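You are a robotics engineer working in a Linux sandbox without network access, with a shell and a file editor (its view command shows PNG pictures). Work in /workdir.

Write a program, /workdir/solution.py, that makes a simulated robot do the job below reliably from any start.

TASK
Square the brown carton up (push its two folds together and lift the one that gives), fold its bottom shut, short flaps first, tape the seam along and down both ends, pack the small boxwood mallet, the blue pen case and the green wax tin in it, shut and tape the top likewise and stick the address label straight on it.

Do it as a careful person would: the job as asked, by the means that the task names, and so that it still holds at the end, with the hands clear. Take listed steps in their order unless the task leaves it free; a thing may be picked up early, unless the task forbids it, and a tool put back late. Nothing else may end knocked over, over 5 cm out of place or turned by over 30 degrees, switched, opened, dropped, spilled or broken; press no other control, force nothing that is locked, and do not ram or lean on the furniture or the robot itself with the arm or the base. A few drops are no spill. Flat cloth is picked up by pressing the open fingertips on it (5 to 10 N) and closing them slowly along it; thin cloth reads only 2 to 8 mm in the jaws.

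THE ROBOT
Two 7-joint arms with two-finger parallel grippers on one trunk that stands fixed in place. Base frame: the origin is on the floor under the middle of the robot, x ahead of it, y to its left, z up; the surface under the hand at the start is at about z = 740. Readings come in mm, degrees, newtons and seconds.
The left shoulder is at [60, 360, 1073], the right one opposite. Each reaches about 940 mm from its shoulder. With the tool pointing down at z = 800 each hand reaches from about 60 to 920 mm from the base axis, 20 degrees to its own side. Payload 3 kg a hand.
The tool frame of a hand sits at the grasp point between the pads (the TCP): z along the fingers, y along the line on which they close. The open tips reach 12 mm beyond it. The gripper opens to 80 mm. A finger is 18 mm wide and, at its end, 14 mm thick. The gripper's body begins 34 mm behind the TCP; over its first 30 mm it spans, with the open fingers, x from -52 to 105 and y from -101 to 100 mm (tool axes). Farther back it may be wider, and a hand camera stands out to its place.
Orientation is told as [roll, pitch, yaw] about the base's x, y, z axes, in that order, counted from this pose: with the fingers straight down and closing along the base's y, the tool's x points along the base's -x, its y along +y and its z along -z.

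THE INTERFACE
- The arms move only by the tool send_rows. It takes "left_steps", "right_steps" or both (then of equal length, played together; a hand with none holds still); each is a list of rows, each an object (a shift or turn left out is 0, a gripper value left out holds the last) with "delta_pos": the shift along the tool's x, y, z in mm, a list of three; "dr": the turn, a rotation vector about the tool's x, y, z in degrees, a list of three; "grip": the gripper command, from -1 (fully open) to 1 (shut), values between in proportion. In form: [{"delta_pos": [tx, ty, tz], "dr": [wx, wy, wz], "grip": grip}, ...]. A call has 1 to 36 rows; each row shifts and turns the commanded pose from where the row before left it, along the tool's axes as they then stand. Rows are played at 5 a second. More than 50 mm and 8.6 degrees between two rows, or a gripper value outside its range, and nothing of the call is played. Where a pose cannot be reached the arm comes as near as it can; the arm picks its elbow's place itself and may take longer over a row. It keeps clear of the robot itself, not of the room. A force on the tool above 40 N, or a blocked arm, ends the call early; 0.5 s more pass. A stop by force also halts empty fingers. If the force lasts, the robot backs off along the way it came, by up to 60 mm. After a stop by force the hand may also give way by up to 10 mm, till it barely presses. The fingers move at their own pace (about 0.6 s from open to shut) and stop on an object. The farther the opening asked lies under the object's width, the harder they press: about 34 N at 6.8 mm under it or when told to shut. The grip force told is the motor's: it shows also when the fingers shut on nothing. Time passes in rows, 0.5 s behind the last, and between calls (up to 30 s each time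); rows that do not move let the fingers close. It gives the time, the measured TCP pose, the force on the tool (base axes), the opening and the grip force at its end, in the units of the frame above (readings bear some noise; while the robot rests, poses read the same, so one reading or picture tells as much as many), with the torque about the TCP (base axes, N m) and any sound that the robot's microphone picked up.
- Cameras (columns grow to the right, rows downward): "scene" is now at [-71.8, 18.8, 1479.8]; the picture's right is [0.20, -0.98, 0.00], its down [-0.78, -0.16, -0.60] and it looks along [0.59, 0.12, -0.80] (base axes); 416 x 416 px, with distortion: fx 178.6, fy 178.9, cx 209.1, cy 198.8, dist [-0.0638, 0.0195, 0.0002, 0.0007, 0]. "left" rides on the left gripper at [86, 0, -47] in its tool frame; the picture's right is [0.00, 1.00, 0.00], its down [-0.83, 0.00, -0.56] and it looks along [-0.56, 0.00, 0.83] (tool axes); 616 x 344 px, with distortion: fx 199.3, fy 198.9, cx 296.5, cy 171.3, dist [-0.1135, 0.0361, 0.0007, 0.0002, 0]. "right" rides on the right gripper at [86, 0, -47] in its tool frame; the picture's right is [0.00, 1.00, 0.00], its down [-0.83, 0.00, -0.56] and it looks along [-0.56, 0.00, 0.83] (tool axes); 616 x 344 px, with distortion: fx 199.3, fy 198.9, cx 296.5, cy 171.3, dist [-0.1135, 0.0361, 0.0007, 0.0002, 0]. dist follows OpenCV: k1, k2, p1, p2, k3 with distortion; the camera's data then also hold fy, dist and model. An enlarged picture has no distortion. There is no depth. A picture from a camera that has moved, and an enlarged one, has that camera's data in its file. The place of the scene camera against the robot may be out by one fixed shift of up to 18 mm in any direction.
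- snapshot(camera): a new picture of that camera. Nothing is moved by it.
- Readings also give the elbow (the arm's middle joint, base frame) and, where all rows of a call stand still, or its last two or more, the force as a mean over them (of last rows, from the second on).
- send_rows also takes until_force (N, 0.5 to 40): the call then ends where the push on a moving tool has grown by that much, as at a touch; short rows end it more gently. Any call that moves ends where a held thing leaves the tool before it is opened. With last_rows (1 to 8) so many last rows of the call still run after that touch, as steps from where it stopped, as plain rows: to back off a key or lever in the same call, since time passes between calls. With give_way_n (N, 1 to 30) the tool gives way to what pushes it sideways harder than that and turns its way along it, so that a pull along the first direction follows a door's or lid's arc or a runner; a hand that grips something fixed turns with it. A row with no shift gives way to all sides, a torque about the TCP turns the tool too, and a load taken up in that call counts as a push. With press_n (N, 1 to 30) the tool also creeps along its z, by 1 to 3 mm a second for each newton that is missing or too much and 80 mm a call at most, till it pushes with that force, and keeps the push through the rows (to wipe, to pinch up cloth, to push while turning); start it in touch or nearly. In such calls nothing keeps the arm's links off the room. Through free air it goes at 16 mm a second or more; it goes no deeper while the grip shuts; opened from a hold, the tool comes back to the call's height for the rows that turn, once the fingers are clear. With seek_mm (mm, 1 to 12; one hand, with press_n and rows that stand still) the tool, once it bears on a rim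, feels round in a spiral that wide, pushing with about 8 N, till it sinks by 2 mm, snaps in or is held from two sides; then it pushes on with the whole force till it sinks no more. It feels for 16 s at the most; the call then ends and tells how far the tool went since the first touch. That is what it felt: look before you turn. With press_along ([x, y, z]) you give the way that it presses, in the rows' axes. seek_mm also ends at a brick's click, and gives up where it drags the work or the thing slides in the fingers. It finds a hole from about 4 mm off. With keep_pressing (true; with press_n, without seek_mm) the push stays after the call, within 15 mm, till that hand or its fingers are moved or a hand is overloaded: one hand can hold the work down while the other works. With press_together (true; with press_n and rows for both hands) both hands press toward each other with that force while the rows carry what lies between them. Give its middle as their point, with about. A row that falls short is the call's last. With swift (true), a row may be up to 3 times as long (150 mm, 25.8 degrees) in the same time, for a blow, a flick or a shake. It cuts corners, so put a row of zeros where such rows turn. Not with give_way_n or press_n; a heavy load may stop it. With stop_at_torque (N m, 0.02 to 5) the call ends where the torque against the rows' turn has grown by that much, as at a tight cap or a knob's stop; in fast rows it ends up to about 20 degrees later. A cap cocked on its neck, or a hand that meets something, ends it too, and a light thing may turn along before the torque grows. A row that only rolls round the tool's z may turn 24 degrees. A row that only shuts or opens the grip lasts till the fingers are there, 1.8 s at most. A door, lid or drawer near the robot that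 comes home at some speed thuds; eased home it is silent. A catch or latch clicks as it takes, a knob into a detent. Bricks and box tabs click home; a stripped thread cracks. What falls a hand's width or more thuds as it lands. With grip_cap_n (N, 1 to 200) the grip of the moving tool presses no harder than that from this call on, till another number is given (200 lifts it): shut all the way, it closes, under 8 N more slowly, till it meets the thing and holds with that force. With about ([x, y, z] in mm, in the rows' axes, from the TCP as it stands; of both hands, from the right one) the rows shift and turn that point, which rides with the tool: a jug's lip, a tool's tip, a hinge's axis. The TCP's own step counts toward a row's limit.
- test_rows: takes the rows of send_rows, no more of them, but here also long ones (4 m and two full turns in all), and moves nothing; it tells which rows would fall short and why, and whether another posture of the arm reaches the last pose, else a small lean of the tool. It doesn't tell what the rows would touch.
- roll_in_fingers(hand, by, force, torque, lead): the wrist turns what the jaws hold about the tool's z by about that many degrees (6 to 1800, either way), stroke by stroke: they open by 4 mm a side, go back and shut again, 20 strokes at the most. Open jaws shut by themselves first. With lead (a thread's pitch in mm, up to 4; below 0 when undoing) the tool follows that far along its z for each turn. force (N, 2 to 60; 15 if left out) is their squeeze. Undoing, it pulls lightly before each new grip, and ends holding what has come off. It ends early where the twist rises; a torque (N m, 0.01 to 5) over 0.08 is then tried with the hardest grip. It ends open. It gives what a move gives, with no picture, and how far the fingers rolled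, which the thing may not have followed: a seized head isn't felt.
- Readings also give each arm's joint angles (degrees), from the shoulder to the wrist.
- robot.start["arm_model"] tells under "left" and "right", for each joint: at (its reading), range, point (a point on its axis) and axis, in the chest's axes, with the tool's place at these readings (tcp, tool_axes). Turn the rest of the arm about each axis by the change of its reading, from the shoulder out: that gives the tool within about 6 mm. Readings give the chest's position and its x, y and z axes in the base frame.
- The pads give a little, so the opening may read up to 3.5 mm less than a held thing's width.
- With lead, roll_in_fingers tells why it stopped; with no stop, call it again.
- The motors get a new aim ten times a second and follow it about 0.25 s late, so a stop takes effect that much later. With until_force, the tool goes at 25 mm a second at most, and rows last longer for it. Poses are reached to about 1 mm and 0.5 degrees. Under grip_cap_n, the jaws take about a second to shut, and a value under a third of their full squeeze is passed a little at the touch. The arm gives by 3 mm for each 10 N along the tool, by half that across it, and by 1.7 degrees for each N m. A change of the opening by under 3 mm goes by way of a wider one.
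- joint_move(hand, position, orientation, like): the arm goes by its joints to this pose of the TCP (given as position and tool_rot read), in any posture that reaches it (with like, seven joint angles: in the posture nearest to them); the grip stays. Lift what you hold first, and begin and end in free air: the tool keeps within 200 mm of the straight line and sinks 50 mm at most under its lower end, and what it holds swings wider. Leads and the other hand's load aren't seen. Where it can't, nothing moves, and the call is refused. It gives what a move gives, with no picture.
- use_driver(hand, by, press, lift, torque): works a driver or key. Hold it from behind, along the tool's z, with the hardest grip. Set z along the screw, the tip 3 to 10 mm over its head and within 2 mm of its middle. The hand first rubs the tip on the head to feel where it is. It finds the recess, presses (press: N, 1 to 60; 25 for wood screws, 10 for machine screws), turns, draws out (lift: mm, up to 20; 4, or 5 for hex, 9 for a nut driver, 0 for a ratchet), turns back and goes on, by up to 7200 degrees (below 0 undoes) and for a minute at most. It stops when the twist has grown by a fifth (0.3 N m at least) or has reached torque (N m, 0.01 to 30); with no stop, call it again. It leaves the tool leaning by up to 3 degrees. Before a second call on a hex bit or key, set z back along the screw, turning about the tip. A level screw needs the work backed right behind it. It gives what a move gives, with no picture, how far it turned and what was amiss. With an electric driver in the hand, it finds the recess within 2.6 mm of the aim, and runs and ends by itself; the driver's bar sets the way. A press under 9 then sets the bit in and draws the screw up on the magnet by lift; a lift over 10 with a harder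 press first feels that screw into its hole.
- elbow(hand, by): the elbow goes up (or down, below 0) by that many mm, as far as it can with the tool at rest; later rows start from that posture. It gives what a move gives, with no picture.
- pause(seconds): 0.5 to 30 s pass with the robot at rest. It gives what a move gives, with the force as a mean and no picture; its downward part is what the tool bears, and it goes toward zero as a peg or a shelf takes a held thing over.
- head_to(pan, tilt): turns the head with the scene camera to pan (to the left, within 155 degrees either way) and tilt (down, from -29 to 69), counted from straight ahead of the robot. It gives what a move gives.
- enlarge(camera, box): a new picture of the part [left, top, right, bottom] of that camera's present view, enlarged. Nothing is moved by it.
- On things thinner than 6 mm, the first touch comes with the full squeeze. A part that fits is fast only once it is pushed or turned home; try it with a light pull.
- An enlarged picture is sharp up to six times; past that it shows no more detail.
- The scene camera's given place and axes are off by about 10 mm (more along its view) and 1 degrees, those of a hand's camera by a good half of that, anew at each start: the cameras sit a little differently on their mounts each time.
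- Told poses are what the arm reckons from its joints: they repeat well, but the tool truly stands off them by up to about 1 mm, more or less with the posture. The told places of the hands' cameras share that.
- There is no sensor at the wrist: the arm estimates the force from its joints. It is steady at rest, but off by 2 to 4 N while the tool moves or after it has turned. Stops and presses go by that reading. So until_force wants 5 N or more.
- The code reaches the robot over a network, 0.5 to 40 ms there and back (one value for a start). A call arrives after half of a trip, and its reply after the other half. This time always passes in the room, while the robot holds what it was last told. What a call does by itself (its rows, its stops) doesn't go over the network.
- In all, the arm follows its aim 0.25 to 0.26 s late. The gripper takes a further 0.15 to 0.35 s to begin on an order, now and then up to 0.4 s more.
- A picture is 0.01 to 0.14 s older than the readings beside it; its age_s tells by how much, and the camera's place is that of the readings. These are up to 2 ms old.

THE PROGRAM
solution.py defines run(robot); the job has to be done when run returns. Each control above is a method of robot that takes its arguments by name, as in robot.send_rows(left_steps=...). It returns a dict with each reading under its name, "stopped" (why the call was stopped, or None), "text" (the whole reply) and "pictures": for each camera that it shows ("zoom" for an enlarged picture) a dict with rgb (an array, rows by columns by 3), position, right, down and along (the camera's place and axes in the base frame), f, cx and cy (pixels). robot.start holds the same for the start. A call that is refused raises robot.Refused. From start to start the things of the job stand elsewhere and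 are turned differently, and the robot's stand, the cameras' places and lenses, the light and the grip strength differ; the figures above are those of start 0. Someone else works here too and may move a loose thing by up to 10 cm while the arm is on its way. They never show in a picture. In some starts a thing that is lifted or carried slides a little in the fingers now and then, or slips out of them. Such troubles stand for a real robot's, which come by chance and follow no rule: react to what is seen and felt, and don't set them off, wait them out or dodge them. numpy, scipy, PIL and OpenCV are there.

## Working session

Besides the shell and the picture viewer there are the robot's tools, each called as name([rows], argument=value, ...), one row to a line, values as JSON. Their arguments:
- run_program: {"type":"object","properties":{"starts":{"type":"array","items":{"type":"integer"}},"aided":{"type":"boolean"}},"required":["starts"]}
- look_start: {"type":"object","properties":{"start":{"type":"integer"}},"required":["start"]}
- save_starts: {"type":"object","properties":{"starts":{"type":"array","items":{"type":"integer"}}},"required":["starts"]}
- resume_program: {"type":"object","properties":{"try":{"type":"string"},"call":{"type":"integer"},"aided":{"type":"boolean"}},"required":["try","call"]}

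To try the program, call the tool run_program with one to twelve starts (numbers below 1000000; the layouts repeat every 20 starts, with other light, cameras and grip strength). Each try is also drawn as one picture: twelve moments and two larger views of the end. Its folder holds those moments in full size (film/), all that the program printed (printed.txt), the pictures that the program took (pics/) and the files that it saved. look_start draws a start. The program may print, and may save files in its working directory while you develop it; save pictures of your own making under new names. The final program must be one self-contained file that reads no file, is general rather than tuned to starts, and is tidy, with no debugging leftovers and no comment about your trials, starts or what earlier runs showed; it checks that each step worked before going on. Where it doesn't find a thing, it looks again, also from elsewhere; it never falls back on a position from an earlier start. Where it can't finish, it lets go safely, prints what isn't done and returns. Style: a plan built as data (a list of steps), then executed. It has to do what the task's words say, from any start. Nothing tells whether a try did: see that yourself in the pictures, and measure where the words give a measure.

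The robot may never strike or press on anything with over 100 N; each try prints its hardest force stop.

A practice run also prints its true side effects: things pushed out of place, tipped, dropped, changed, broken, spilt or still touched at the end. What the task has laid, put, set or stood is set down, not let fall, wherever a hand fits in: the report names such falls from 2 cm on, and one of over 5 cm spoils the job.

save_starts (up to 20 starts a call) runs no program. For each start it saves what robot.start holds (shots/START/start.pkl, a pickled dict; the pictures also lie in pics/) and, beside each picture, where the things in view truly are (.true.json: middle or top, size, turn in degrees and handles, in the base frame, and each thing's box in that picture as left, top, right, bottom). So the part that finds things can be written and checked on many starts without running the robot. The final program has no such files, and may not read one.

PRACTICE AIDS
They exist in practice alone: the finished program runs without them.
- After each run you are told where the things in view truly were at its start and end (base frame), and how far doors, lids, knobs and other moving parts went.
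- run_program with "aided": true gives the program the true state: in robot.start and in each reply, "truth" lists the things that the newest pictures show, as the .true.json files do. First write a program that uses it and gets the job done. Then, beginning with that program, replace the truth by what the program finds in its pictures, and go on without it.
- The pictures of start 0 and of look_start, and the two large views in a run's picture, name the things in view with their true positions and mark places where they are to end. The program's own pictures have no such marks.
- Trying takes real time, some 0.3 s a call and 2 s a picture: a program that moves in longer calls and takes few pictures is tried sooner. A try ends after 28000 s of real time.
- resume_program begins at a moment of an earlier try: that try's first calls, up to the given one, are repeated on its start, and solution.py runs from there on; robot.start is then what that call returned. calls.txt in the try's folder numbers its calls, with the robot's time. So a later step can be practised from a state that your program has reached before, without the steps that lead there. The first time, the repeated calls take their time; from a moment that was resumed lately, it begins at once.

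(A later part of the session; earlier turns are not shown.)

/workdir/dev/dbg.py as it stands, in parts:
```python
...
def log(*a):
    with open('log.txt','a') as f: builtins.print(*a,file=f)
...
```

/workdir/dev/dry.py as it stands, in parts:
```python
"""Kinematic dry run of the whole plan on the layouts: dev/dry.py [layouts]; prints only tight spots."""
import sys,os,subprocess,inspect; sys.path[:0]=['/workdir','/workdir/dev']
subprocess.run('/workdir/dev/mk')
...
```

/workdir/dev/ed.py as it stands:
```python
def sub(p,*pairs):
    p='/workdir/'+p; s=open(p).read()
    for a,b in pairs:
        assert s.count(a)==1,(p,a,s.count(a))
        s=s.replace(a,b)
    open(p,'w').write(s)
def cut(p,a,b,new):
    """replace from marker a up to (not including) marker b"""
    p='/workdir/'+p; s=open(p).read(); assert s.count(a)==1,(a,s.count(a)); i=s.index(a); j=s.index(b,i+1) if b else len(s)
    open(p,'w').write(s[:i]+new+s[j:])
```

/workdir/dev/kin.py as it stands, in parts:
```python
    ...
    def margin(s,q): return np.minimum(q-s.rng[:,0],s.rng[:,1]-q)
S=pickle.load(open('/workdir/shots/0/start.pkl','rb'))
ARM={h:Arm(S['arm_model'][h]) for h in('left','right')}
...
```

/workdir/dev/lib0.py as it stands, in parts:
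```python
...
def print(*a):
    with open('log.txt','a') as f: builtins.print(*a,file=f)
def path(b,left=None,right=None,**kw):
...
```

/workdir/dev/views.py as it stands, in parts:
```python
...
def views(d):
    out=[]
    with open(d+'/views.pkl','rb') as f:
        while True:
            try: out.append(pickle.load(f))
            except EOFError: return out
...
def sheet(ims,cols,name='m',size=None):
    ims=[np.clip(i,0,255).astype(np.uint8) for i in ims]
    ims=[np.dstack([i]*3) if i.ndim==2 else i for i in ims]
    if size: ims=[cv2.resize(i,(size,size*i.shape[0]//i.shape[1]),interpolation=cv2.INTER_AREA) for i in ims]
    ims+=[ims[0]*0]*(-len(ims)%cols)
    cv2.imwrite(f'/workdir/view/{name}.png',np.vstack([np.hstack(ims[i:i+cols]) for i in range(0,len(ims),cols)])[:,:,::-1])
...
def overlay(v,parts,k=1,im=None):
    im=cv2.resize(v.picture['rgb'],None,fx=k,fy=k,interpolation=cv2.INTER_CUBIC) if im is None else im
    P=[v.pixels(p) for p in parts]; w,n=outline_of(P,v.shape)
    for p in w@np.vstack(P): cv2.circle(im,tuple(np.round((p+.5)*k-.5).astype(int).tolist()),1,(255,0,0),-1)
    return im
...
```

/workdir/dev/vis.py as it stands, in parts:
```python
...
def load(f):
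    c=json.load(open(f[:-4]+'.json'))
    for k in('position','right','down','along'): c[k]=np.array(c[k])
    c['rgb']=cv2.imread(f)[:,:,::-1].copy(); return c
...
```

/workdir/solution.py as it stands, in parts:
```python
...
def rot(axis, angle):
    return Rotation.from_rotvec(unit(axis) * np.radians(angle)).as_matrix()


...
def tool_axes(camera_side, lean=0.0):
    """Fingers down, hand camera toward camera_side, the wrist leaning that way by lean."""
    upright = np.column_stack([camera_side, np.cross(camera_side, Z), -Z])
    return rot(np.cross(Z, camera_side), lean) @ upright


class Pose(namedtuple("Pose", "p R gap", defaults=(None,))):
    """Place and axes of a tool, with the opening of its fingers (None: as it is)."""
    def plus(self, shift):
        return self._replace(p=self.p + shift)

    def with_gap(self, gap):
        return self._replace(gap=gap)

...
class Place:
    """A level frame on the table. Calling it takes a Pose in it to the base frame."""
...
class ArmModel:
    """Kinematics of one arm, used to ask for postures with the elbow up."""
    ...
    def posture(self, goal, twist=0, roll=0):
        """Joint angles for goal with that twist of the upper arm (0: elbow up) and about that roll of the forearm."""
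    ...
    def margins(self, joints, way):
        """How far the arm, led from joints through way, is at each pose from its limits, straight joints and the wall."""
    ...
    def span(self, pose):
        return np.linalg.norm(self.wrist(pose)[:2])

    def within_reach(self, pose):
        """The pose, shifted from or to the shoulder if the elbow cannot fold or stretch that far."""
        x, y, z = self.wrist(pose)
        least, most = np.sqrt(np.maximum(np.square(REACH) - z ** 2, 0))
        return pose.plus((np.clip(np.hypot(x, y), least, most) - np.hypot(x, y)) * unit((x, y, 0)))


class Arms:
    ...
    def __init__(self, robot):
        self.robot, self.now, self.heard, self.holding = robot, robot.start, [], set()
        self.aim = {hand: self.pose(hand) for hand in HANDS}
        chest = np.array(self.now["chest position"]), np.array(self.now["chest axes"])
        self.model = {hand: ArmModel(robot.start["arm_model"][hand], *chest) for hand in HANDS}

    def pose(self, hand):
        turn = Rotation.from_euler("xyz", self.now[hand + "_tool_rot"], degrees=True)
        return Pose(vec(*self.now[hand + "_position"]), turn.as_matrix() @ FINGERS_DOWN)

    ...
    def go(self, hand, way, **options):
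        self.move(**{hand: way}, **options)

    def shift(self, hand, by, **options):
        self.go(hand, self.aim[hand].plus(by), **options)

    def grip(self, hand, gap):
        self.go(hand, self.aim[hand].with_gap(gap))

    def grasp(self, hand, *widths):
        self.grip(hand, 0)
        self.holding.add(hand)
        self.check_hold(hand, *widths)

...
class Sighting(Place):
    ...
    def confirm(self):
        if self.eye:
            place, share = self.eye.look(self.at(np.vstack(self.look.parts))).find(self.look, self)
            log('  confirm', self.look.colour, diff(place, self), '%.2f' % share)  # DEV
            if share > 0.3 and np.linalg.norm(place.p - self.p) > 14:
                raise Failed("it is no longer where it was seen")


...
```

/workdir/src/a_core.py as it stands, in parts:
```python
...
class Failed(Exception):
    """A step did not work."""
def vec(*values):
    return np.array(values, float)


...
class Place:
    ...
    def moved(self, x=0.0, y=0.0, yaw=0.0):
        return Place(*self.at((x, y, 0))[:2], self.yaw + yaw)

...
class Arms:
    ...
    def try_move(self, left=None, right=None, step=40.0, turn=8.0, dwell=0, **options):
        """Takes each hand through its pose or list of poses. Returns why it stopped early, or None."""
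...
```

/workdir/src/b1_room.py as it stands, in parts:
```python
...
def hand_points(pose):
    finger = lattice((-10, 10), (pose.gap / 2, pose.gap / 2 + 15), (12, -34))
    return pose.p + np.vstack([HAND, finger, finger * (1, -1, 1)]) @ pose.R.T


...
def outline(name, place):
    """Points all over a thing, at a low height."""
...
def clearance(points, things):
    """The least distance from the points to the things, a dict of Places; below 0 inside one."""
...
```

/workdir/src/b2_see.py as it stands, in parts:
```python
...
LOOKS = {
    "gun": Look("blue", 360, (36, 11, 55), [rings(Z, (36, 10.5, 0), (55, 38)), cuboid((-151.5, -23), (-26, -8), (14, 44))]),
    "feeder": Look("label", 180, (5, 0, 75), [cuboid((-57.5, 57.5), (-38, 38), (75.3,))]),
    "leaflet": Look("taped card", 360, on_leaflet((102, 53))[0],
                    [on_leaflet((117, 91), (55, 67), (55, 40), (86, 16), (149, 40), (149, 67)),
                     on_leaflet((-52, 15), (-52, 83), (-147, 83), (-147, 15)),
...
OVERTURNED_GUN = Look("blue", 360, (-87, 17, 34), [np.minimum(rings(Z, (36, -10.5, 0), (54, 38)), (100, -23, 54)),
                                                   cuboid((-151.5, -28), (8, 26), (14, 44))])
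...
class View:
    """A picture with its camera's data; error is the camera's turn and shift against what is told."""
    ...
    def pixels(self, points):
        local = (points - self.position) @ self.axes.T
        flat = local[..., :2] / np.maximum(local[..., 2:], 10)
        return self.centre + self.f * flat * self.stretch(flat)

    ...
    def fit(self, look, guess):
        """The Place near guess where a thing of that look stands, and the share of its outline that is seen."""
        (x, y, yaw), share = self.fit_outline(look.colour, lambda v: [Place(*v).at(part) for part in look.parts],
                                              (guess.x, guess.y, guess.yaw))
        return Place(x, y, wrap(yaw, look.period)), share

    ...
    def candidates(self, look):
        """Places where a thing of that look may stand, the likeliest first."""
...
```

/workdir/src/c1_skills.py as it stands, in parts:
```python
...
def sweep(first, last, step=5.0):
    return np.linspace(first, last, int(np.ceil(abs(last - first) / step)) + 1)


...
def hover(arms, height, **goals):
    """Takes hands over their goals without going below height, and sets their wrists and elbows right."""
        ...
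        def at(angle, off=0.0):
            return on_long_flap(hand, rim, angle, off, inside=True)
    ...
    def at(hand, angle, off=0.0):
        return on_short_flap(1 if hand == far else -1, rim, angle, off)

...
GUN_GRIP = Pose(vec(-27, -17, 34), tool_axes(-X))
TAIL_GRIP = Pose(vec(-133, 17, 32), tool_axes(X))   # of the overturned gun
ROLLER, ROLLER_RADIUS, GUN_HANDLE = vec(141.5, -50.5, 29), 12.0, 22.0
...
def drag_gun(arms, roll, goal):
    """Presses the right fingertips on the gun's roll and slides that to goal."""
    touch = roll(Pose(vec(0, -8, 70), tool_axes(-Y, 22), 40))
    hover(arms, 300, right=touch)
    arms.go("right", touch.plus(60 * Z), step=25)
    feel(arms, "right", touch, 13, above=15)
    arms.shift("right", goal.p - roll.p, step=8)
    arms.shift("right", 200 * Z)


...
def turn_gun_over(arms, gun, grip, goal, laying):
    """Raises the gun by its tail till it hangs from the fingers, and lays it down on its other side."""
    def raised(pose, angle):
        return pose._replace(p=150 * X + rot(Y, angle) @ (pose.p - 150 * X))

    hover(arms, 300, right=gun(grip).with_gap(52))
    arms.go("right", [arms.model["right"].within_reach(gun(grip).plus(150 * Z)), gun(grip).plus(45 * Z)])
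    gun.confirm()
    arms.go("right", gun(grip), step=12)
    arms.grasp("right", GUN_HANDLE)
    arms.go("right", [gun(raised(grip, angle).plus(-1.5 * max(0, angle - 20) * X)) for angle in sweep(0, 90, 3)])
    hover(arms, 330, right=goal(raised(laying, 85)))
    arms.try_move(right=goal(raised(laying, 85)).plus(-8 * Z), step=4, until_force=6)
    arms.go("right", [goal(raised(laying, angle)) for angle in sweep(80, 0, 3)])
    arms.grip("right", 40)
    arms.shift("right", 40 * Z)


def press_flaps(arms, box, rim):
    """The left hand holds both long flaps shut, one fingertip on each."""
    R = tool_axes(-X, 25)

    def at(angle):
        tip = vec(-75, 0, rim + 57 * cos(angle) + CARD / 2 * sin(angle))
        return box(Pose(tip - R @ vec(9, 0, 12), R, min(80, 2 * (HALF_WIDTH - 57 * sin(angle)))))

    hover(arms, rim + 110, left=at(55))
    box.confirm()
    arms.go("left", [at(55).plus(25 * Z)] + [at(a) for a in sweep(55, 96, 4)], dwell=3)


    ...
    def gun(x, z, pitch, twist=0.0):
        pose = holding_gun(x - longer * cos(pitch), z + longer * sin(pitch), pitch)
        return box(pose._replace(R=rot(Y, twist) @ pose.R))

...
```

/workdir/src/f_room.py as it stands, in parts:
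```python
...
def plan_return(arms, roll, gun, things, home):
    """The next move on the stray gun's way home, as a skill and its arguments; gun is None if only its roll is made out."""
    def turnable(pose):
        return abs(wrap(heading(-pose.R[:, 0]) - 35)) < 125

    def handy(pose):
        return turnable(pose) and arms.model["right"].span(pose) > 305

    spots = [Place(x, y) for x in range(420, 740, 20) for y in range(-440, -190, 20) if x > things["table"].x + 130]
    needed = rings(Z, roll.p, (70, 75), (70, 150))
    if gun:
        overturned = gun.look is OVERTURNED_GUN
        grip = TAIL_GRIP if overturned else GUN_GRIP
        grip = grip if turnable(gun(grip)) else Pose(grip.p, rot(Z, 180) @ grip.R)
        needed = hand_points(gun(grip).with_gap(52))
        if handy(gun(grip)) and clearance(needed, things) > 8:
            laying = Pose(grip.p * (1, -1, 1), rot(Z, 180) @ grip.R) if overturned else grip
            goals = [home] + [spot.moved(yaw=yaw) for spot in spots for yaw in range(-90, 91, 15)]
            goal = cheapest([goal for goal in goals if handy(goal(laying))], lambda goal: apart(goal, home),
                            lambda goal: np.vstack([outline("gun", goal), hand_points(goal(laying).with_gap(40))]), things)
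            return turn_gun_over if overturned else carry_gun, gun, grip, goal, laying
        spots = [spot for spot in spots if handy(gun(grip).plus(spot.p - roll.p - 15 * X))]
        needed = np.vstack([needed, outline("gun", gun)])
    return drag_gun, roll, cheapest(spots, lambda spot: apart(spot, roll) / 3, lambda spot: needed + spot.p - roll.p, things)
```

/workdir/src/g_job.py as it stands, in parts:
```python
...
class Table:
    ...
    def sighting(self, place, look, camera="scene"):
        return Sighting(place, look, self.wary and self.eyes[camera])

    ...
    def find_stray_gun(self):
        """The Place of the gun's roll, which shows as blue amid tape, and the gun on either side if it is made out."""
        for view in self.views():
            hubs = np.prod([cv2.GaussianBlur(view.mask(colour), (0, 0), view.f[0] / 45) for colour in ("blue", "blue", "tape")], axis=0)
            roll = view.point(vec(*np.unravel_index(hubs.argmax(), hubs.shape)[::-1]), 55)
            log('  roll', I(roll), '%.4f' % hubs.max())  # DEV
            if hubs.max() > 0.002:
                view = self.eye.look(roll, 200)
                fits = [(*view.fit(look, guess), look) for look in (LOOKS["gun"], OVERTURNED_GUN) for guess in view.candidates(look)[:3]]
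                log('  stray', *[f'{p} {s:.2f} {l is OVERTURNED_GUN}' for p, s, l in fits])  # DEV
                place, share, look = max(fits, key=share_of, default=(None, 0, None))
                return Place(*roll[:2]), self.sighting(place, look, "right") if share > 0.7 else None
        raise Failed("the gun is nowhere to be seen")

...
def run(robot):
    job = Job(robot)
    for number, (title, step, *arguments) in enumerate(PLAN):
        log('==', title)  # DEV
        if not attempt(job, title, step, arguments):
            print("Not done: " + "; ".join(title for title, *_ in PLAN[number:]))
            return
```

resume_program(try="059_start5", call=150, aided=true)

```text
start 5: the program ran to its end; ended at 371 s after 36 calls; force stops 0; side effects: order gun on the floor; picture: runs/074_start5/film.png
truly, at the start (base frame, mm): brown carton middle [561.0, -48.0, 742.0], turned -106.0 degrees; small boxwood mallet middle [375.0, 287.0, 765.0], turned 3.0 degrees; brown carton inside top [519.0, -35.0, 828.0], turned -106.0 degrees; blue pen case middle [613.0, 202.0, 752.0], turned 44.0 degrees; green wax tin middle [481.0, 262.0, 752.0], turned 55.0 degrees; address label middle [742.0, 199.0, 815.0], turned -77.0 degrees; brown carton front bottom flap middle [471.0, -21.0, 742.0], turned to 0.0 degrees (shut 90.0, open 0.0); brown carton left bottom flap middle [485.0, 11.0, 749.0], turned to 0.0 degrees (shut 90.0, open 0.0); brown carton back bottom flap middle [423.0, -184.0, 752.0], turned to 0.0 degrees (shut 90.0, open 0.0); label feeder middle [767.0, 204.0, 777.0], turned -77.0 degrees; brown carton left wall middle [571.0, -14.0, 749.0], turned to 2.0 degrees (shut 90.0, open 0.0); brown carton back wall middle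 [513.0, -211.0, 752.0], turned to 178.0 degrees (shut 90.0, open 0.0); brown carton left top flap middle [658.0, -39.0, 749.0], turned to 0.0 degrees (shut 90.0, open 0.0); brown carton front top flap middle [651.0, -74.0, 742.0], turned to 0.0 degrees (shut 90.0, open 0.0); brown carton back top flap middle [603.0, -237.0, 752.0], turned to 0.0 degrees (shut 90.0, open 0.0)
truly, at the end (base frame, mm): brown carton middle [550.0, 77.0, 876.0], turned -180.0 degrees; small boxwood mallet middle [375.0, 287.0, 765.0], turned 3.0 degrees; brown carton inside top [550.0, -10.0, 921.0], turned -180.0 degrees; blue pen case middle [605.0, 306.0, 752.0], turned 31.0 degrees; green wax tin middle [481.0, 262.0, 752.0], turned 55.0 degrees; address label middle [742.0, 199.0, 815.0], turned -77.0 degrees; brown carton back bottom flap middle [550.0, -65.0, 957.0], turned to 46.7 degrees (shut 90.0, open 0.0); brown carton front bottom flap middle [550.0, 45.0, 956.0], turned to 47.9 degrees (shut 90.0, open 0.0); brown carton back wall middle [550.0, -97.0, 876.0], turned to 90.3 degrees (shut 90.0, open 0.0); brown carton right bottom flap middle [471.0, -10.0, 925.0], turned to 87.2 degrees (shut 90.0, open 0.0); brown carton right wall middle [428.0, -10.0, 876.0], turned to 89.7 degrees (shut 90.0, open 0.0); brown carton back top flap middle [550.0, -96.0, 783.0], turned to 0.1 degrees (shut 90.0, open 0.0); brown carton left bottom flap middle [628.0, -9.0, 925.0], turned to 87.3 degrees (shut 90.0, open 0.0)
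truly, parts that move: brown carton front bottom flap turns from 90 (shut) to 0 (open) degrees: 0 at the start, 0 to 47.9 on the way, 47.9 at the end; brown carton left bottom flap turns from 90 (shut) to 0 (open) degrees: 0 at the start, 0 to 87.3 on the way, 87.3 at the end; brown carton back bottom flap turns from 90 (shut) to 0 (open) degrees: 0 at the start, 0 to 46.7 on the way, 46.7 at the end; brown carton left wall turns from 90 (shut) to 0 (open) degrees: 2 at the start, 2 to 89.7 on the way, 89.7 at the end; brown carton back wall turns from 90 (shut) to 0 (open) degrees: 178 at the start, 90.3 to 178 on the way, 90.3 at the end; brown carton left top flap turns from 90 (shut) to 0 (open) degrees: 0 at the start, 0 to 0 on the way, 0 at the end; brown carton front top flap turns from 90 (shut) to 0 (open) degrees: 0 at the start, 0 to 0.8 on the way, 0.8 at the end; brown carton back top flap turns from 90 (shut) to 0 (open) degrees: 0 at the start, 0 to 0.1 on the way, 0.1 at the end
```

```bash
cd /workdir; cat runs/074_start5/printed.txt; sed 's/ [a-z][a-z]:-\?[0-9]*//g' runs/074_start5/log.txt | grep -v " hover \| swing \| feel" | cut -c1-170 | head -150
```

```text
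1 let_go t314 l[421,350,1120] F[0,-1,-2] g80 r[421,-350,1120] F[0,-1,-5] g80 C[550,77,876]y-180t90 
2 let_go t316 l[420,350,1170] F[0,0,-3] g80 r[421,-350,1169] F[-2,1,-2] g80 
    carton[550,77,876]y-180t90 mallet[375,287,765]y3t91 case[605,306,752]y31t0 tin[481,262,752]y55t0 label[742,199,815]y-77t0 gun[544,-445,769]y21t0
11 turn_gun_ove t321 r[426,-508,817] F[-1,0,-1] g52 
12 turn_gun_ove t323 r[426,-508,772] F[0,0,-2] g52 
13 grasp t324 r[426,-508,772] F[0,-1,-2] g22 
14 turn_gun_ove t332 r[622,-432,1024] F[2,0,-4] g22 
18 turn_gun_ove t341 r[689,-341,1017] F[0,-2,-3] g22 
19 turn_gun_ove t347 r[425,-219,776] F[1,-1,5] g22 
20 turn_gun_ove t349 r[425,-219,777] F[-1,-1,3] g40 
21 turn_gun_ove t350 r[425,-219,812] F[-1,-1,-2] g40 
    carton[550,77,876]y-180t90 mallet[375,287,765]y3t91 case[605,306,752]y31t0 tin[481,262,752]y55t0 label[742,199,815]y-77t0
  roll [469,252,795] 0.0000
  roll [415,-69,795] 0.0000
  roll [403,-682,795] 0.0000
  roll [615,-119,795] 0.0000
  roll [729,293,795] 0.0000
FAIL crash Failed('the gun is nowhere to be seen') ['_run:2074', 'find_stray_gun:1609']
```

```bash
cd /workdir; sed 's/ [a-z][a-z]:-\?[0-9]*//g' runs/074_start5/log.txt | sed -n 9,24p | cut -c1-170; python3 - <<'E'
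import json
L=[json.loads(l) for l in open('runs/074_start5/replies.jsonl')]
for i in range(12,25):
    r=L[i]; print(i+1,r.get('right_position'),[(t['centre'],t['yaw'],t['tilt'],t['handles']) for t in r['truth'] if 'gun' in t['name']])
E
ls runs/074_start5/film
```

```text
14 turn_gun_ove t332 r[622,-432,1024] F[2,0,-4] g22 
15 hover t333 r[621,-433,1070] F[-1,0,-6] g22 
16 swing t336 r[622,-434,1070] F[0,-2,-7] g22 q[2,4,-9,114,1,62,-153] 
17 hover t338 r[689,-340,1070] F[-2,0,-8] g22 
18 turn_gun_ove t341 r[689,-341,1017] F[0,-2,-3] g22 
19 turn_gun_ove t347 r[425,-219,776] F[1,-1,5] g22 
20 turn_gun_ove t349 r[425,-219,777] F[-1,-1,3] g40 
21 turn_gun_ove t350 r[425,-219,812] F[-1,-1,-2] g40 
22 hover t352 r[425,-219,1035] F[0,0,-2] g40 heard: thud, thud, thud
23 hover t354 l[419,350,1120] F[-1,0,0] g80 r[419,-350,1121] F[0,-3,-1] g80 
    carton[550,77,876]y-180t90 mallet[375,287,765]y3t91 case[605,306,752]y31t0 tin[481,262,752]y55t0 label[742,199,815]y-77t0
25 hover t355 l[419,350,1120] F[-1,-1,-2] g80 r[419,-350,1121] F[0,0,-1] g80 
  roll [469,252,795] 0.0000
27 swing t359 l[420,350,1120] F[0,1,-1] g80 q[-9,-36,9,145,6,71,10] 
28 swing t363 r[419,-350,1120] F[3,0,3] g80 q[7,-36,-4,145,-3,71,9] 
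29 hover t365 l[479,300,1091] F[1,1,-1] g80 r[480,-301,1090] F[3,0,1] g80 
13 [426.2, -508.1, 771.8] [([544.0, -445.0, 769.0], 21.0, 0, [[463.0, -494.0, 769.0]])]
14 [622.1, -432.3, 1023.8] [([676.0, -392.0, 907.0], 22.0, 59, [[638.0, -426.0, 987.0]])]
15 [621.0, -432.9, 1070.4] [([675.0, -393.0, 954.0], 21.0, 59, [[637.0, -426.0, 1034.0]])]
16 [622.4, -433.8, 1070.2] [([559.0, -410.0, 954.0], 145.0, 59, [[608.0, -424.0, 1034.0]])]
17 [689.4, -340.4, 1069.7] [([623.0, -329.0, 953.0], 155.0, 59, [[674.0, -333.0, 1033.0]])]
18 [689.2, -341.1, 1016.7] [([623.0, -329.0, 900.0], 155.0, 59, [[674.0, -334.0, 980.0]])]
19 [425.2, -218.9, 775.5] [([296.0, -177.0, 768.0], 155.0, 1, [[388.0, -201.0, 771.0]])]
20 [424.8, -218.7, 776.7] [([290.0, -178.0, 763.0], 155.0, 12, [[380.0, -201.0, 782.0]])]
21 [424.8, -218.9, 811.8] []
22 [425.0, -219.1, 1034.9] []
23 [419.0, -349.8, 1120.7] []
24 None []
25 [419.0, -349.9, 1120.7] []
00_310s.png
01_317s.png
02_317s.png
03_317s.png
04_317s.png
05_317s.png
06_317s.png
07_317s.png
08_336s.png
09_354s.png
10_354s.png
11_371s.png
```

```bash
cd /workdir; python3 - <<'E'
import sys; sys.path.insert(0,'dev')
from ed import *
cut('src/c1_skills.py','''    """Raises the gun by its tail''','def press_flaps','''    """Raises the gun by its tail till it hangs from the fingers, and lays it down on its other side.

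    It turns stiffly between the pads, so the hand leans toward the tail to bring it past plumb.
    """
    def way(place, pose):
        arc = [Pose((150 - min(70, 1.6 * angle)) * X + rot(Y, angle) @ (pose.p - 150 * X), rot(Y, -0.55 * angle) @ pose.R)
               for angle in sweep(0, 75, 3)]
        return [place(pose) for pose in (*arc, arc[-1].plus(45 * Z), Pose(arc[-1].p + 120 * Z, pose.R))]

    hover(arms, 300, right=gun(grip).with_gap(52))
    arms.go("right", [arms.model["right"].within_reach(gun(grip).plus(150 * Z)), gun(grip).plus(45 * Z)])
    gun.confirm()
    arms.go("right", gun(grip), step=12)
    arms.grasp("right", GUN_HANDLE)
    arms.go("right", way(gun, grip))
    hover(arms, 380, right=way(goal, laying)[-1])
    arms.go("right", way(goal, laying)[::-1], step=15)
    arms.grip("right", 40)
    arms.shift("right", 40 * Z)


''')
E
dev/mk; python3 - <<'E'
import sys,pickle; sys.path[:0]=['/workdir','/workdir/dev']
from solution import *
S=pickle.load(open('shots/0/start.pkl','rb'))
m=ArmModel(S['arm_model']['right'],np.array(S['chest position']),np.array(S['chest axes']))
def way(place, pose):
        arc = [Pose((150 - min(70, 1.6 * angle)) * X + rot(Y, angle) @ (pose.p - 150 * X), rot(Y, -0.55 * angle) @ pose.R) for angle in sweep(0, 75, 3)]
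        return [place(pose) for pose in (*arc, arc[-1].plus(45 * Z), Pose(arc[-1].p + 120 * Z, pose.R))]
for x,y,yaw in ((490,-280,0),(540,-290,-25),(600,-280,0),(500,-300,60),(500,-300,-60),(500,-280,180),(600,-280,180)):
    w=way(Place(x,y,yaw),Pose(TAIL_GRIP.p,tool_axes(-X if abs(yaw)<90 else X))); j=m.posture(w[0])
    print(x,y,yaw,m.margins(j,w).round()[::3],[round(m.span(p)) for p in w[::5]])
E
```

```text
490 -280 0 [   0.   -5.  -35.  -29.  -29.  -27.  -23.  -15.    0. -328.] [312, 279, 263, 264, 300, 345]
540 -290 -25 [ 7.  9. 13. 13. 14. 15. 19. 24. 25. -1.] [393, 369, 358, 359, 384, 417]
600 -280 0 [  10.    9.    9.   10.   10.   10.    7.    5.    2. -656.] [418, 384, 367, 369, 405, 452]
500 -300 60 [ 4. 10. 10. 10. 11. 13. 15. 18. 21. 37.] [362, 350, 345, 345, 357, 376]
500 -300 -60 [11. 17. 13.  8.  5.  4.  4.  5.  5. 37.] [429, 428, 428, 428, 428, 434]
500 -280 180 [26. 39. 50. 61. 68. 69. 66. 62. 57. 38.] [576, 612, 629, 627, 590, 542]
600 -280 180 [38. 50. 50. 45. 42. 40. 45. 51. 57. 54.] [676, 712, 729, 727, 689, 642]
```

```bash
cd /workdir; python3 - <<'E'
import sys; sys.path.insert(0,'dev')
from ed import *
cut('src/c1_skills.py','''    """Raises the gun by its tail''','def press_flaps','''    """Raises the gun by its tail, in a light grip that lets it swing to plumb, and lays it down on its other side."""
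    def way(place, pose):
        arc = [Pose((150 - 0.4 * angle) * X + rot(Y, angle) @ (pose.p - 150 * X), rot(Y, -0.2 * angle) @ pose.R)
               for angle in sweep(0, 78, 3)]
        return [place(pose) for pose in (*arc, arc[-1].plus(45 * Z), Pose(arc[-1].p + 90 * Z, pose.R))]

    hover(arms, 300, right=gun(grip).with_gap(52))
    arms.go("right", [arms.model["right"].within_reach(gun(grip).plus(150 * Z)), gun(grip).plus(45 * Z)])
    gun.confirm()
    try:
        arms.go("right", gun(grip), step=12, grip_cap_n=13)
        arms.grasp("right", GUN_HANDLE)
        arms.go("right", way(gun, grip), step=20)
        hover(arms, 360, right=way(goal, laying)[-1])
        arms.go("right", way(goal, laying)[::-1], step=15)
        arms.grip("right", 40)
    finally:
        arms.try_move(right=arms.aim["right"].plus(40 * Z), grip_cap_n=200)


''')
E
dev/mkold 5 "(550,-10,0)" "g=true_things(arms)['gun']; turn_gun_over(arms,Sighting(g,None,None),Pose(vec(-133,-17,32),tool_axes(-X)),Place(540,-290,-25),TAIL_GRIP); park(arms); show(arms); r,g=job.table.find_stray_gun(); drag_gun(arms,r,Place(r.x,r.y+85)); park(arms); show(arms); attempt(job,'tape',Job.tape,[RIM_UPSIDE_DOWN]); show(arms)"
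```

```text
(no output)
```

resume_program(try="059_start5", call=150, aided=true)

```text
start 5: the program ran to its end; ended at 331 s after 15 calls; force stops 0; side effects: none; picture: runs/075_start5/film.png
truly, at the start (base frame, mm): brown carton middle [561.0, -48.0, 742.0], turned -106.0 degrees; small boxwood mallet middle [375.0, 287.0, 765.0], turned 3.0 degrees; brown carton inside top [519.0, -35.0, 828.0], turned -106.0 degrees; blue pen case middle [613.0, 202.0, 752.0], turned 44.0 degrees; green wax tin middle [481.0, 262.0, 752.0], turned 55.0 degrees; address label middle [742.0, 199.0, 815.0], turned -77.0 degrees; brown carton front bottom flap middle [471.0, -21.0, 742.0], turned to 0.0 degrees (shut 90.0, open 0.0); brown carton left bottom flap middle [485.0, 11.0, 749.0], turned to 0.0 degrees (shut 90.0, open 0.0); brown carton back bottom flap middle [423.0, -184.0, 752.0], turned to 0.0 degrees (shut 90.0, open 0.0); label feeder middle [767.0, 204.0, 777.0], turned -77.0 degrees; brown carton left wall middle [571.0, -14.0, 749.0], turned to 2.0 degrees (shut 90.0, open 0.0); brown carton back wall middle [513.0, -211.0, 752.0], turned to 178.0 degrees (shut 90.0, open 0.0); brown carton left top flap middle [658.0, -39.0, 749.0], turned to 0.0 degrees (shut 90.0, open 0.0); brown carton front top flap middle [651.0, -74.0, 742.0], turned to 0.0 degrees (shut 90.0, open 0.0); brown carton back top flap middle [603.0, -237.0, 752.0], turned to 0.0 degrees (shut 90.0, open 0.0)
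truly, at the end (base frame, mm): brown carton middle [550.0, 77.0, 876.0], turned -180.0 degrees; small boxwood mallet middle [375.0, 287.0, 765.0], turned 3.0 degrees; brown carton inside top [550.0, -10.0, 921.0], turned -180.0 degrees; blue pen case middle [605.0, 306.0, 752.0], turned 31.0 degrees; green wax tin middle [481.0, 262.0, 752.0], turned 55.0 degrees; address label middle [742.0, 199.0, 815.0], turned -77.0 degrees; blue tape gun middle [543.0, -455.0, 769.0], turned 11.0 degrees; brown carton front bottom flap middle [550.0, 45.0, 956.0], turned to 47.9 degrees (shut 90.0, open 0.0); brown carton back wall middle [550.0, -97.0, 876.0], turned to 90.3 degrees (shut 90.0, open 0.0); brown carton right bottom flap middle [471.0, -10.0, 925.0], turned to 87.2 degrees (shut 90.0, open 0.0); brown carton back bottom flap middle [550.0, -65.0, 957.0], turned to 46.7 degrees (shut 90.0, open 0.0); leaflet middle [856.0, -318.0, 873.0], turned -93.0 degrees; brown carton right wall middle [428.0, -10.0, 876.0], turned to 89.7 degrees (shut 90.0, open 0.0); brown carton back top flap middle [550.0, -96.0, 783.0], turned to 0.1 degrees (shut 90.0, open 0.0)
truly, parts that move: brown carton front bottom flap turns from 90 (shut) to 0 (open) degrees: 0 at the start, 0 to 47.9 on the way, 47.9 at the end; brown carton left bottom flap turns from 90 (shut) to 0 (open) degrees: 0 at the start, 0 to 87.3 on the way, 87.3 at the end; brown carton back bottom flap turns from 90 (shut) to 0 (open) degrees: 0 at the start, 0 to 46.7 on the way, 46.7 at the end; brown carton left wall turns from 90 (shut) to 0 (open) degrees: 2 at the start, 2 to 2 on the way, 2 at the end; brown carton back wall turns from 90 (shut) to 0 (open) degrees: 178 at the start, 90.3 to 178 on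 the way, 90.3 at the end; brown carton left top flap turns from 90 (shut) to 0 (open) degrees: 0 at the start, 0 to 0 on the way, 0 at the end; brown carton front top flap turns from 90 (shut) to 0 (open) degrees: 0 at the start, 0 to 0 on the way, 0 at the end; brown carton back top flap turns from 90 (shut) to 0 (open) degrees: 0 at the start, 0 to 0.1 on the way, 0.1 at the end
```

```bash
cd /workdir; cat runs/075_start5/printed.txt; sed 's/ [a-z][a-z]:-\?[0-9]*//g' runs/075_start5/log.txt | grep -v " hover \| swing \| feel" | cut -c1-170 | head -150
```

```text
1 let_go t314 l[421,350,1120] F[0,-1,-2] g80 r[421,-350,1120] F[0,-1,-4] g80 C[550,77,876]y-180t90 
2 let_go t316 l[420,350,1170] F[0,0,-3] g80 r[421,-350,1170] F[-2,1,-2] g80 
    carton[550,77,876]y-180t90 mallet[375,287,765]y3t91 case[605,306,752]y31t0 tin[481,262,752]y55t0 label[742,199,815]y-77t0 gun[544,-445,769]y21t0
11 turn_gun_ove t321 r[425,-509,817] F[-1,-1,-1] g52 
12 turn_gun_ove t323 r[426,-509,772] F[-1,0,-3] g52 
13 grasp t326 r[426,-509,773] F[0,1,-4] g22 
14 turn_gun_ove t330 r[474,-490,922] F[2,0,-2] g1 stopped in row 14 (right hand): the held thing left the tool; the commanded pose is now the measured one
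15 turn_gun_ove t331 r[474,-489,961] F[0,0,-2] g0 
FAIL crash Failed('stopped in row 14 (right hand): the held thing left the tool; the commanded pose is now the measured one') ['_run:2077', 'turn_gun_over:894', 'go:281',
```

```bash
cd /workdir; sed -i 's/grip_cap_n=13/grip_cap_n=21/; s/rot(Y, -0.2 \* angle)/rot(Y, -0.25 * angle)/; s/for angle in sweep(0, 78, 3)/for angle in sweep(0, 75, 3)/' src/c1_skills.py
dev/mkold 5 "(550,-10,0)" "g=true_things(arms)['gun']; turn_gun_over(arms,Sighting(g,None,None),Pose(vec(-133,-17,32),tool_axes(-X)),Place(540,-290,-25),TAIL_GRIP); park(arms); show(arms); r,g=job.table.find_stray_gun(); drag_gun(arms,r,Place(r.x,r.y+85)); park(arms); show(arms); attempt(job,'tape',Job.tape,[RIM_UPSIDE_DOWN]); show(arms)"
```

```text
(no output)
```

resume_program(try="059_start5", call=150, aided=true)

```text
start 5: the program ran to its end; ended at 510 s after 144 calls; force stops 0; side effects: none; picture: runs/076_start5/film.png
truly, at the start (base frame, mm): brown carton middle [561.0, -48.0, 742.0], turned -106.0 degrees; small boxwood mallet middle [375.0, 287.0, 765.0], turned 3.0 degrees; brown carton inside top [519.0, -35.0, 828.0], turned -106.0 degrees; blue pen case middle [613.0, 202.0, 752.0], turned 44.0 degrees; green wax tin middle [481.0, 262.0, 752.0], turned 55.0 degrees; address label middle [742.0, 199.0, 815.0], turned -77.0 degrees; brown carton front bottom flap middle [471.0, -21.0, 742.0], turned to 0.0 degrees (shut 90.0, open 0.0); brown carton left bottom flap middle [485.0, 11.0, 749.0], turned to 0.0 degrees (shut 90.0, open 0.0); brown carton back bottom flap middle [423.0, -184.0, 752.0], turned to 0.0 degrees (shut 90.0, open 0.0); label feeder middle [767.0, 204.0, 777.0], turned -77.0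 degrees; brown carton left wall middle [571.0, -14.0, 749.0], turned to 2.0 degrees (shut 90.0, open 0.0); brown carton back wall middle [513.0, -211.0, 752.0], turned to 178.0 degrees (shut 90.0, open 0.0); brown carton left top flap middle [658.0, -39.0, 749.0], turned to 0.0 degrees (shut 90.0, open 0.0); brown carton front top flap middle [651.0, -74.0, 742.0], turned to 0.0 degrees (shut 90.0, open 0.0); brown carton back top flap middle [603.0, -237.0, 752.0], turned to 0.0 degrees (shut 90.0, open 0.0)
truly, at the end (base frame, mm): brown carton middle [550.0, 77.0, 876.0], turned -180.0 degrees; small boxwood mallet middle [375.0, 287.0, 765.0], turned 3.0 degrees; brown carton inside top [550.0, -10.0, 921.0], turned -180.0 degrees; blue pen case middle [605.0, 306.0, 752.0], turned 31.0 degrees; green wax tin middle [481.0, 262.0, 752.0], turned 55.0 degrees; address label middle [742.0, 199.0, 815.0], turned -77.0 degrees; brown carton back bottom flap middle [550.0, -65.0, 957.0], turned to 46.7 degrees (shut 90.0, open 0.0); brown carton front bottom flap middle [550.0, 45.0, 956.0], turned to 47.9 degrees (shut 90.0, open 0.0); brown carton back wall middle [550.0, -97.0, 876.0], turned to 90.3 degrees (shut 90.0, open 0.0); brown carton right bottom flap middle [471.0, -10.0, 925.0], turned to 87.2 degrees (shut 90.0, open 0.0); blue tape gun middle [535.0, -207.0, 767.0], turned 1.0 degrees; brown carton right wall middle [428.0, -10.0, 876.0], turned to 89.7 degrees (shut 90.0, open 0.0); brown carton back top flap middle [550.0, -96.0, 783.0], turned to 0.1 degrees (shut 90.0, open 0.0); brown carton left bottom flap middle [628.0, -9.0, 925.0], turned to 87.3 degrees (shut 90.0, open 0.0)
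truly, parts that move: brown carton front bottom flap turns from 90 (shut) to 0 (open) degrees: 0 at the start, 0 to 47.9 on the way, 47.9 at the end; brown carton left bottom flap turns from 90 (shut) to 0 (open) degrees: 0 at the start, 0 to 87.3 on the way, 87.3 at the end; brown carton back bottom flap turns from 90 (shut) to 0 (open) degrees: 0 at the start, 0 to 46.7 on the way, 46.7 at the end; brown carton left wall turns from 90 (shut) to 0 (open) degrees: 2 at the start, 2 to 89.7 on the way, 89.7 at the end; brown carton back wall turns from 90 (shut) to 0 (open) degrees: 178 at the start, 90.3 to 178 on the way, 90.3 at the end; brown carton left top flap turns from 90 (shut) to 0 (open) degrees: 0 at the start, 0 to 0 on the way, 0 at the end; brown carton front top flap turns from 90 (shut) to 0 (open) degrees: 0 at the start, 0 to 0.8 on the way, 0.8 at the end; brown carton back top flap turns from 90 (shut) to 0 (open) degrees: 0 at the start, 0 to 0.1 on the way, 0.1 at the end
Trouble in 'tape': the fingers meet nothing
Trouble in 'tape': the fingers meet nothing
Trouble in 'tape': the fingers meet nothing
Trouble in 'tape': the gun is nowhere to be seen
```

```bash
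cd /workdir; cat runs/076_start5/printed.txt; sed 's/ [a-z][a-z]:-\?[0-9]*//g' runs/076_start5/log.txt | grep -v " hover \| swing \| feel" | cut -c1-170 | head -150
```

```text
Trouble in 'tape': the fingers meet nothing
Trouble in 'tape': the fingers meet nothing
Trouble in 'tape': the fingers meet nothing
Trouble in 'tape': the gun is nowhere to be seen
1 let_go t314 l[421,350,1120] F[0,-1,-2] g80 r[421,-350,1120] F[0,-1,-5] g80 C[550,77,876]y-180t90 
2 let_go t316 l[420,350,1170] F[0,0,-3] g80 r[421,-350,1169] F[-2,1,-2] g80 
    carton[550,77,876]y-180t90 mallet[375,287,765]y3t91 case[605,306,752]y31t0 tin[481,262,752]y55t0 label[742,199,815]y-77t0 gun[544,-445,769]y21t0
11 turn_gun_ove t321 r[426,-509,817] F[-1,-1,-1] g52 
12 turn_gun_ove t323 r[426,-508,773] F[0,0,-1] g52 
13 grasp t325 r[426,-509,773] F[0,0,-2] g22 
14 turn_gun_ove t332 r[622,-433,1112] F[0,1,-6] g22 
17 turn_gun_ove t344 r[425,-219,773] F[-2,-1,-4] g22 
18 turn_gun_ove t345 r[425,-219,773] F[-3,-1,-3] g40 
19 turn_gun_ove t346 r[425,-220,813] F[-2,0,-3] g40 
    carton[550,77,876]y-180t90 mallet[375,287,765]y3t91 case[605,306,752]y31t0 tin[481,262,752]y55t0 label[742,199,815]y-77t0 gun[539,-288,767]y-25t176
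  roll [549,-333,795] 0.0054
  stray (384,-180,156) 0.67 True
27 drag_gun t355 r[547,-340,871] F[0,1,-4] g40 
45 drag_gun t379 r[548,-257,806] F[-1,-3,9] g40 
46 drag_gun t381 r[547,-256,1002] F[-2,-1,-4] g40 
    carton[550,77,876]y-180t90 mallet[375,287,765]y3t91 case[605,306,752]y31t0 tin[481,262,752]y55t0 label[742,199,815]y-77t0 gun[534,-197,767]y-22t176
  roll [545,-241,795] 0.0059
  stray (531,-195,-23) 0.86 True (495,-198,158) 0.39 True
  return drag_gun (545,-241,0) (460,-240,0)
54 drag_gun t390 r[544,-250,871] F[-1,0,-3] g40 
FAIL tape Failed('the fingers meet nothing') ['keep_room:1705', 'return_gun:1723', 'drag_gun:870', 'feel:1202']
72 let_go t413 l[419,349,1120] F[-2,-2,0] g80 r[545,-253,807] F[-1,-1,-4] g60 
73 let_go t415 l[420,350,1169] F[0,-1,-1] g80 r[543,-260,850] F[-1,0,-5] g60 
  roll [553,-242,795] 0.0041
  stray (536,-197,-15) 0.85 True (499,-206,163) 0.38 True
  return drag_gun (553,-242,0) (480,-240,0)
80 drag_gun t424 r[552,-252,871] F[-1,-1,-4] g40 
FAIL tape Failed('the fingers meet nothing') ['keep_room:1705', 'return_gun:1723', 'drag_gun:870', 'feel:1202']
98 let_go t446 l[419,350,1119] F[-2,0,-4] g80 r[553,-254,806] F[0,0,-3] g60 
99 let_go t448 l[420,349,1169] F[-2,-1,-2] g80 r[552,-262,850] F[-2,0,-4] g60 
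  roll [558,-243,795] 0.0039
  stray (528,-202,-7) 0.84 True (494,-214,169) 0.38 True
  return drag_gun (558,-243,0) (520,-240,0)
106 drag_gun t456 r[556,-254,871] F[-1,1,-2] g40 
FAIL tape Failed('the fingers meet nothing') ['keep_room:1705', 'return_gun:1723', 'drag_gun:870', 'feel:1202']
124 let_go t480 l[419,349,1119] F[-1,0,0] g80 r[557,-256,807] F[0,-2,-3] g60 
125 let_go t482 l[419,349,1169] F[0,-2,-2] g80 r[556,-264,850] F[0,-2,-3] g60 
  states 0.44 0.32 0.36 0.84 0.87 (90, 90) 0.00
  seen box (551,-9,0) 0.87 moved [1.2,0.8,0.1] err [1.2,0.4,0.1]
  tape [[0.42, 0.67, 0.44, 0.43, 0.45], [-0.01, 0.22, -0.01, -0.02, -0.01]]
FAIL tape Failed('the gun is nowhere to be seen') ['tape:1788', 'locate:1564', 'search:1574']
141 let_go t507 l[421,350,1120] F[0,0,-2] g80 r[420,-350,1120] F[0,0,-1] g80 
142 let_go t508 l[420,350,1170] F[1,0,-2] g80 r[420,-350,1169] F[0,0,-2] g80 
    carton[550,77,876]y-180t90 mallet[375,287,765]y3t91 case[605,306,752]y31t0 tin[481,262,752]y55t0 label[742,199,815]y-77t0 gun[535,-207,767]y1t176
```

```bash
cd /workdir; cat dev/views.py | head -40; python3 - <<'E'
import sys,subprocess; sys.path[:0]=['/workdir','/workdir/dev']; subprocess.run('dev/mk')
from views import *
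V=[v for v in views('076_start5') if v['fn'][0]=='find_stray_gun']
ims=[]
for v in V[:2]:
    w=View(v['picture'],v['error']); t=v['truth']['blue tape gun']; P=Place(*t['centre'][:2],t['yaw'])
    im=cv2.resize(v['picture']['rgb'][...,::-1].copy(),None,fx=1.6,fy=1.6,interpolation=cv2.INTER_CUBIC)
    for part in OVERTURNED_GUN.parts: cv2.polylines(im,[cv2.convexHull((w.pixels(P.at(part))*1.6+.3).astype(np.int32))],True,(0,0,255),1)
    ims.append(im)
cv2.imwrite('view/m.png',np.hstack(ims))
E
```

```text
import pickle,glob,sys,cv2,numpy as np
sys.path.insert(0,'/workdir')
def views(d):
    out=[]
    with open(d+'/views.pkl','rb') as f:
        while True:
            try: out.append(pickle.load(f))
            except EOFError: return out
def runs(n): return sorted(glob.glob(f'/workdir/runs/{n}_start*'),key=lambda d:int(d.split('start')[-1]))
def sheet(ims,cols,name='m',size=None):
    ims=[np.clip(i,0,255).astype(np.uint8) for i in ims]
    ims=[np.dstack([i]*3) if i.ndim==2 else i for i in ims]
    if size: ims=[cv2.resize(i,(size,size*i.shape[0]//i.shape[1]),interpolation=cv2.INTER_AREA) for i in ims]
    ims+=[ims[0]*0]*(-len(ims)%cols)
    cv2.imwrite(f'/workdir/view/{name}.png',np.vstack([np.hstack(ims[i:i+cols]) for i in range(0,len(ims),cols)])[:,:,::-1])
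from solution import *
NAMES={'pen case':('blue pen case',0),'tin':('green wax tin',0),'mallet':('small boxwood mallet',90),'feeder':('address label',90),'gun':('blue tape gun',0)}
TAGS={'blue pen case':'pen case','green wax tin':'tin','small boxwood mallet':'mallet','label feeder':'feeder','blue tape gun':'gun','brown carton':'flat carton'}
def places(t):
    o={k:Place(*t[n]['centre'][:2],t[n]['yaw']+d) for k,(n,d) in NAMES.items() if n in t}
    if 'inside' in t: o['flat carton']=Place(*t['inside']['top'][:2],t['inside']['yaw']+90).moved(45,-85)
    if 'brown carton' in t: o['flat carton']=Place(*t['brown carton']['centre'][:2],t['brown carton']['yaw']+90).moved(0,-85)
    if 'leaflet' in t: o['leaflet']=Place(*t['leaflet']['centre'][:2],t['leaflet']['yaw']+90).moved(-96.5)
    return o
def overlay(v,parts,k=1,im=None):
    im=cv2.resize(v.picture['rgb'],None,fx=k,fy=k,interpolation=cv2.INTER_CUBIC) if im is None else im
    P=[v.pixels(p) for p in parts]; w,n=outline_of(P,v.shape)
    for p in w@np.vstack(P): cv2.circle(im,tuple(np.round((p+.5)*k-.5).astype(int).tolist()),1,(255,0,0),-1)
    return im
np.set_printoptions(precision=2,suppress=True,linewidth=200)
def table_colour(d):
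    import json
    f=sorted(glob.glob(d+'/pics/*_scene.png'))
    f=[x for x in f if not x.endswith('000_scene.png')][0]
    c=json.load(open(f[:-4]+'.json')); c['rgb']=cv2.imread(f)[:,:,::-1].copy()
    return colour_of_table(c,(420, 820), (-480, 480))
def view_of(d,i=-1): x=views(d)[i]; return View(x['picture'],x['error'],table_colour(d))
def hands(d):
    out=[]
    with open(d+'/hand.pkl','rb') as f:Traceback (most recent call last):
  File "<stdin>", line 3, in <module>
  File "/workdir/dev/views.py", line 5, in views
    with open(d+'/views.pkl','rb') as f:
         ~~~~^^^^^^^^^^^^^^^^^^^^^
FileNotFoundError: [Errno 2] No such file or directory: '076_start5/views.pkl'
```

```bash
cd /workdir; python3 - <<'E'
import sys,subprocess; sys.path[:0]=['/workdir','/workdir/dev']
from views import *
V=[v for v in views('runs/076_start5') if v['fn'][0]=='find_stray_gun']
ims=[]
for v in V[:2]:
    w=View(v['picture'],v['error']); t=v['truth']['blue tape gun']; P=Place(*t['centre'][:2],t['yaw'])
    ims.append(overlay(w,[P.at(p) for p in OVERTURNED_GUN.parts],2)[150:700,150:700])
sheet(ims,2)
E
```

```text
(no output)
```

View /workdir/view/m.png

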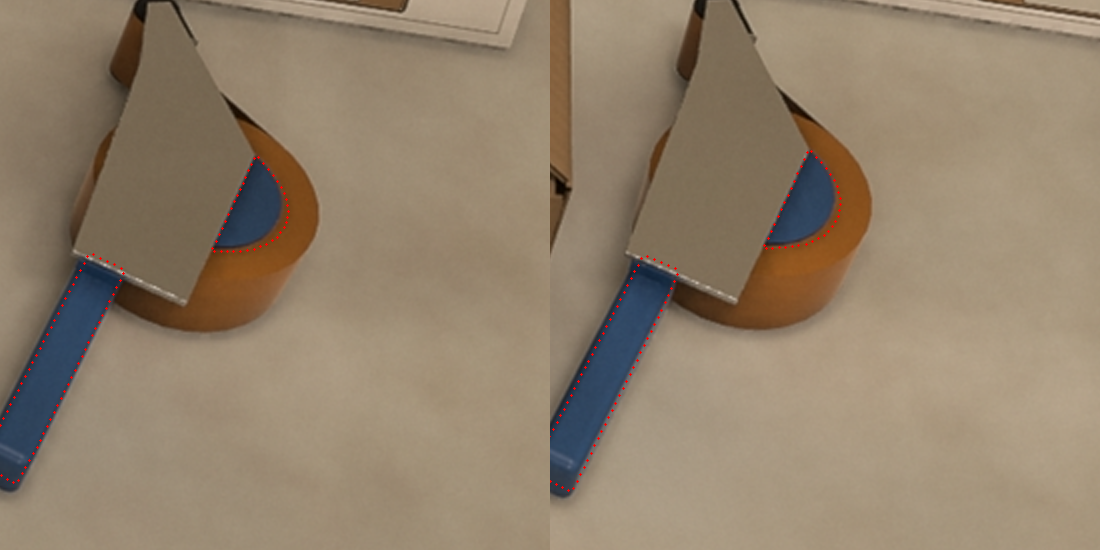

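```bash
cd /workdir; python3 - <<'E'
import sys; sys.path.insert(0,'dev')
from ed import *
cut('src/g_job.py','''            if hubs.max() > 0.002:''','''        raise Failed("the gun is nowhere''','''            if hubs.max() > 0.0005:
                view = self.eye.look(roll, 200)
                fits = [(*view.fit(look, guess), look) for look in (LOOKS["gun"], OVERTURNED_GUN) for place in view.candidates(look)[:2]
                        for guess in (place, place.moved(2 * look.middle[0], 2 * look.middle[1], 180))]
                log('  stray', *[f'{p} {s:.2f} {l is OVERTURNED_GUN}' for p, s, l in fits])  # DEV
                gun, share, look = max(fits, key=share_of, default=(None, 0, None))
                return (Place(*gun.at(36 * X)[:2]), self.sighting(gun, look, "right")) if share > 0.75 else (Place(*roll[:2]), None)
''')
sub('src/c1_skills.py',('vec(0, -8, 70), tool_axes(-Y, 22), 40)','vec(0, -5, 70), tool_axes(-Y, 22), 40)'),('13, above=15)','12, above=15, below=25)'))
cut('src/f_room.py','''        needed = hand_points(gun(grip).with_gap(52))''','''            laying = Pose''','''        hand = hand_points(gun(grip).with_gap(52))
        if handy(gun(grip)) and clearance(hand, things) > 8:
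''')
sub('src/f_room.py',('np.vstack([needed, outline("gun", gun)])','np.vstack([needed, hand])'),('(70, 75), (70, 150))','(70, 70), (70, 140))'))
E
grep -o '"name": "blue tape gun[^}]*' runs/076_start5/replies.jsonl | tail -1
dev/mkold 5 "(550,-10,0)" "attempt(job,'tape',Job.tape,[RIM_UPSIDE_DOWN]); show(arms); p=job.table.box(Pose(vec(175,-60,197),tool_axes(unit((1,-.3,0)),0),80)); hover(arms,280,right=p); arms.go('right',p,dwell=2); arms.picture('right')"; grep -n "38[0-9]\.[0-9] s" runs/076_start5/calls.txt
```

```text
"name": "blue tape gun", "centre": [535.0, -207.0, 767.0], "size": [307.0, 125.0, 58.0], "yaw": 1.0, "tilt": 176, "foot_top_z": [727.0, 808.0], "handles": [[441.0, -191.0, 761.0]]
196:196 380.6 s send_rows
197:197 381.4 s send_rows
198:198 383.5 s send_rows
199:199 383.6 s snapshot
200:200 385.2 s send_rows
201:201 385.2 s enlarge
202:202 385.4 s enlarge
203:203 387.8 s send_rows
```

```bash
cd /workdir; sed -i 's/vec(-133, 17, 32)/vec(-133, 17, 24)/' src/c1_skills.py solution.py
```

```text
(no output)
```

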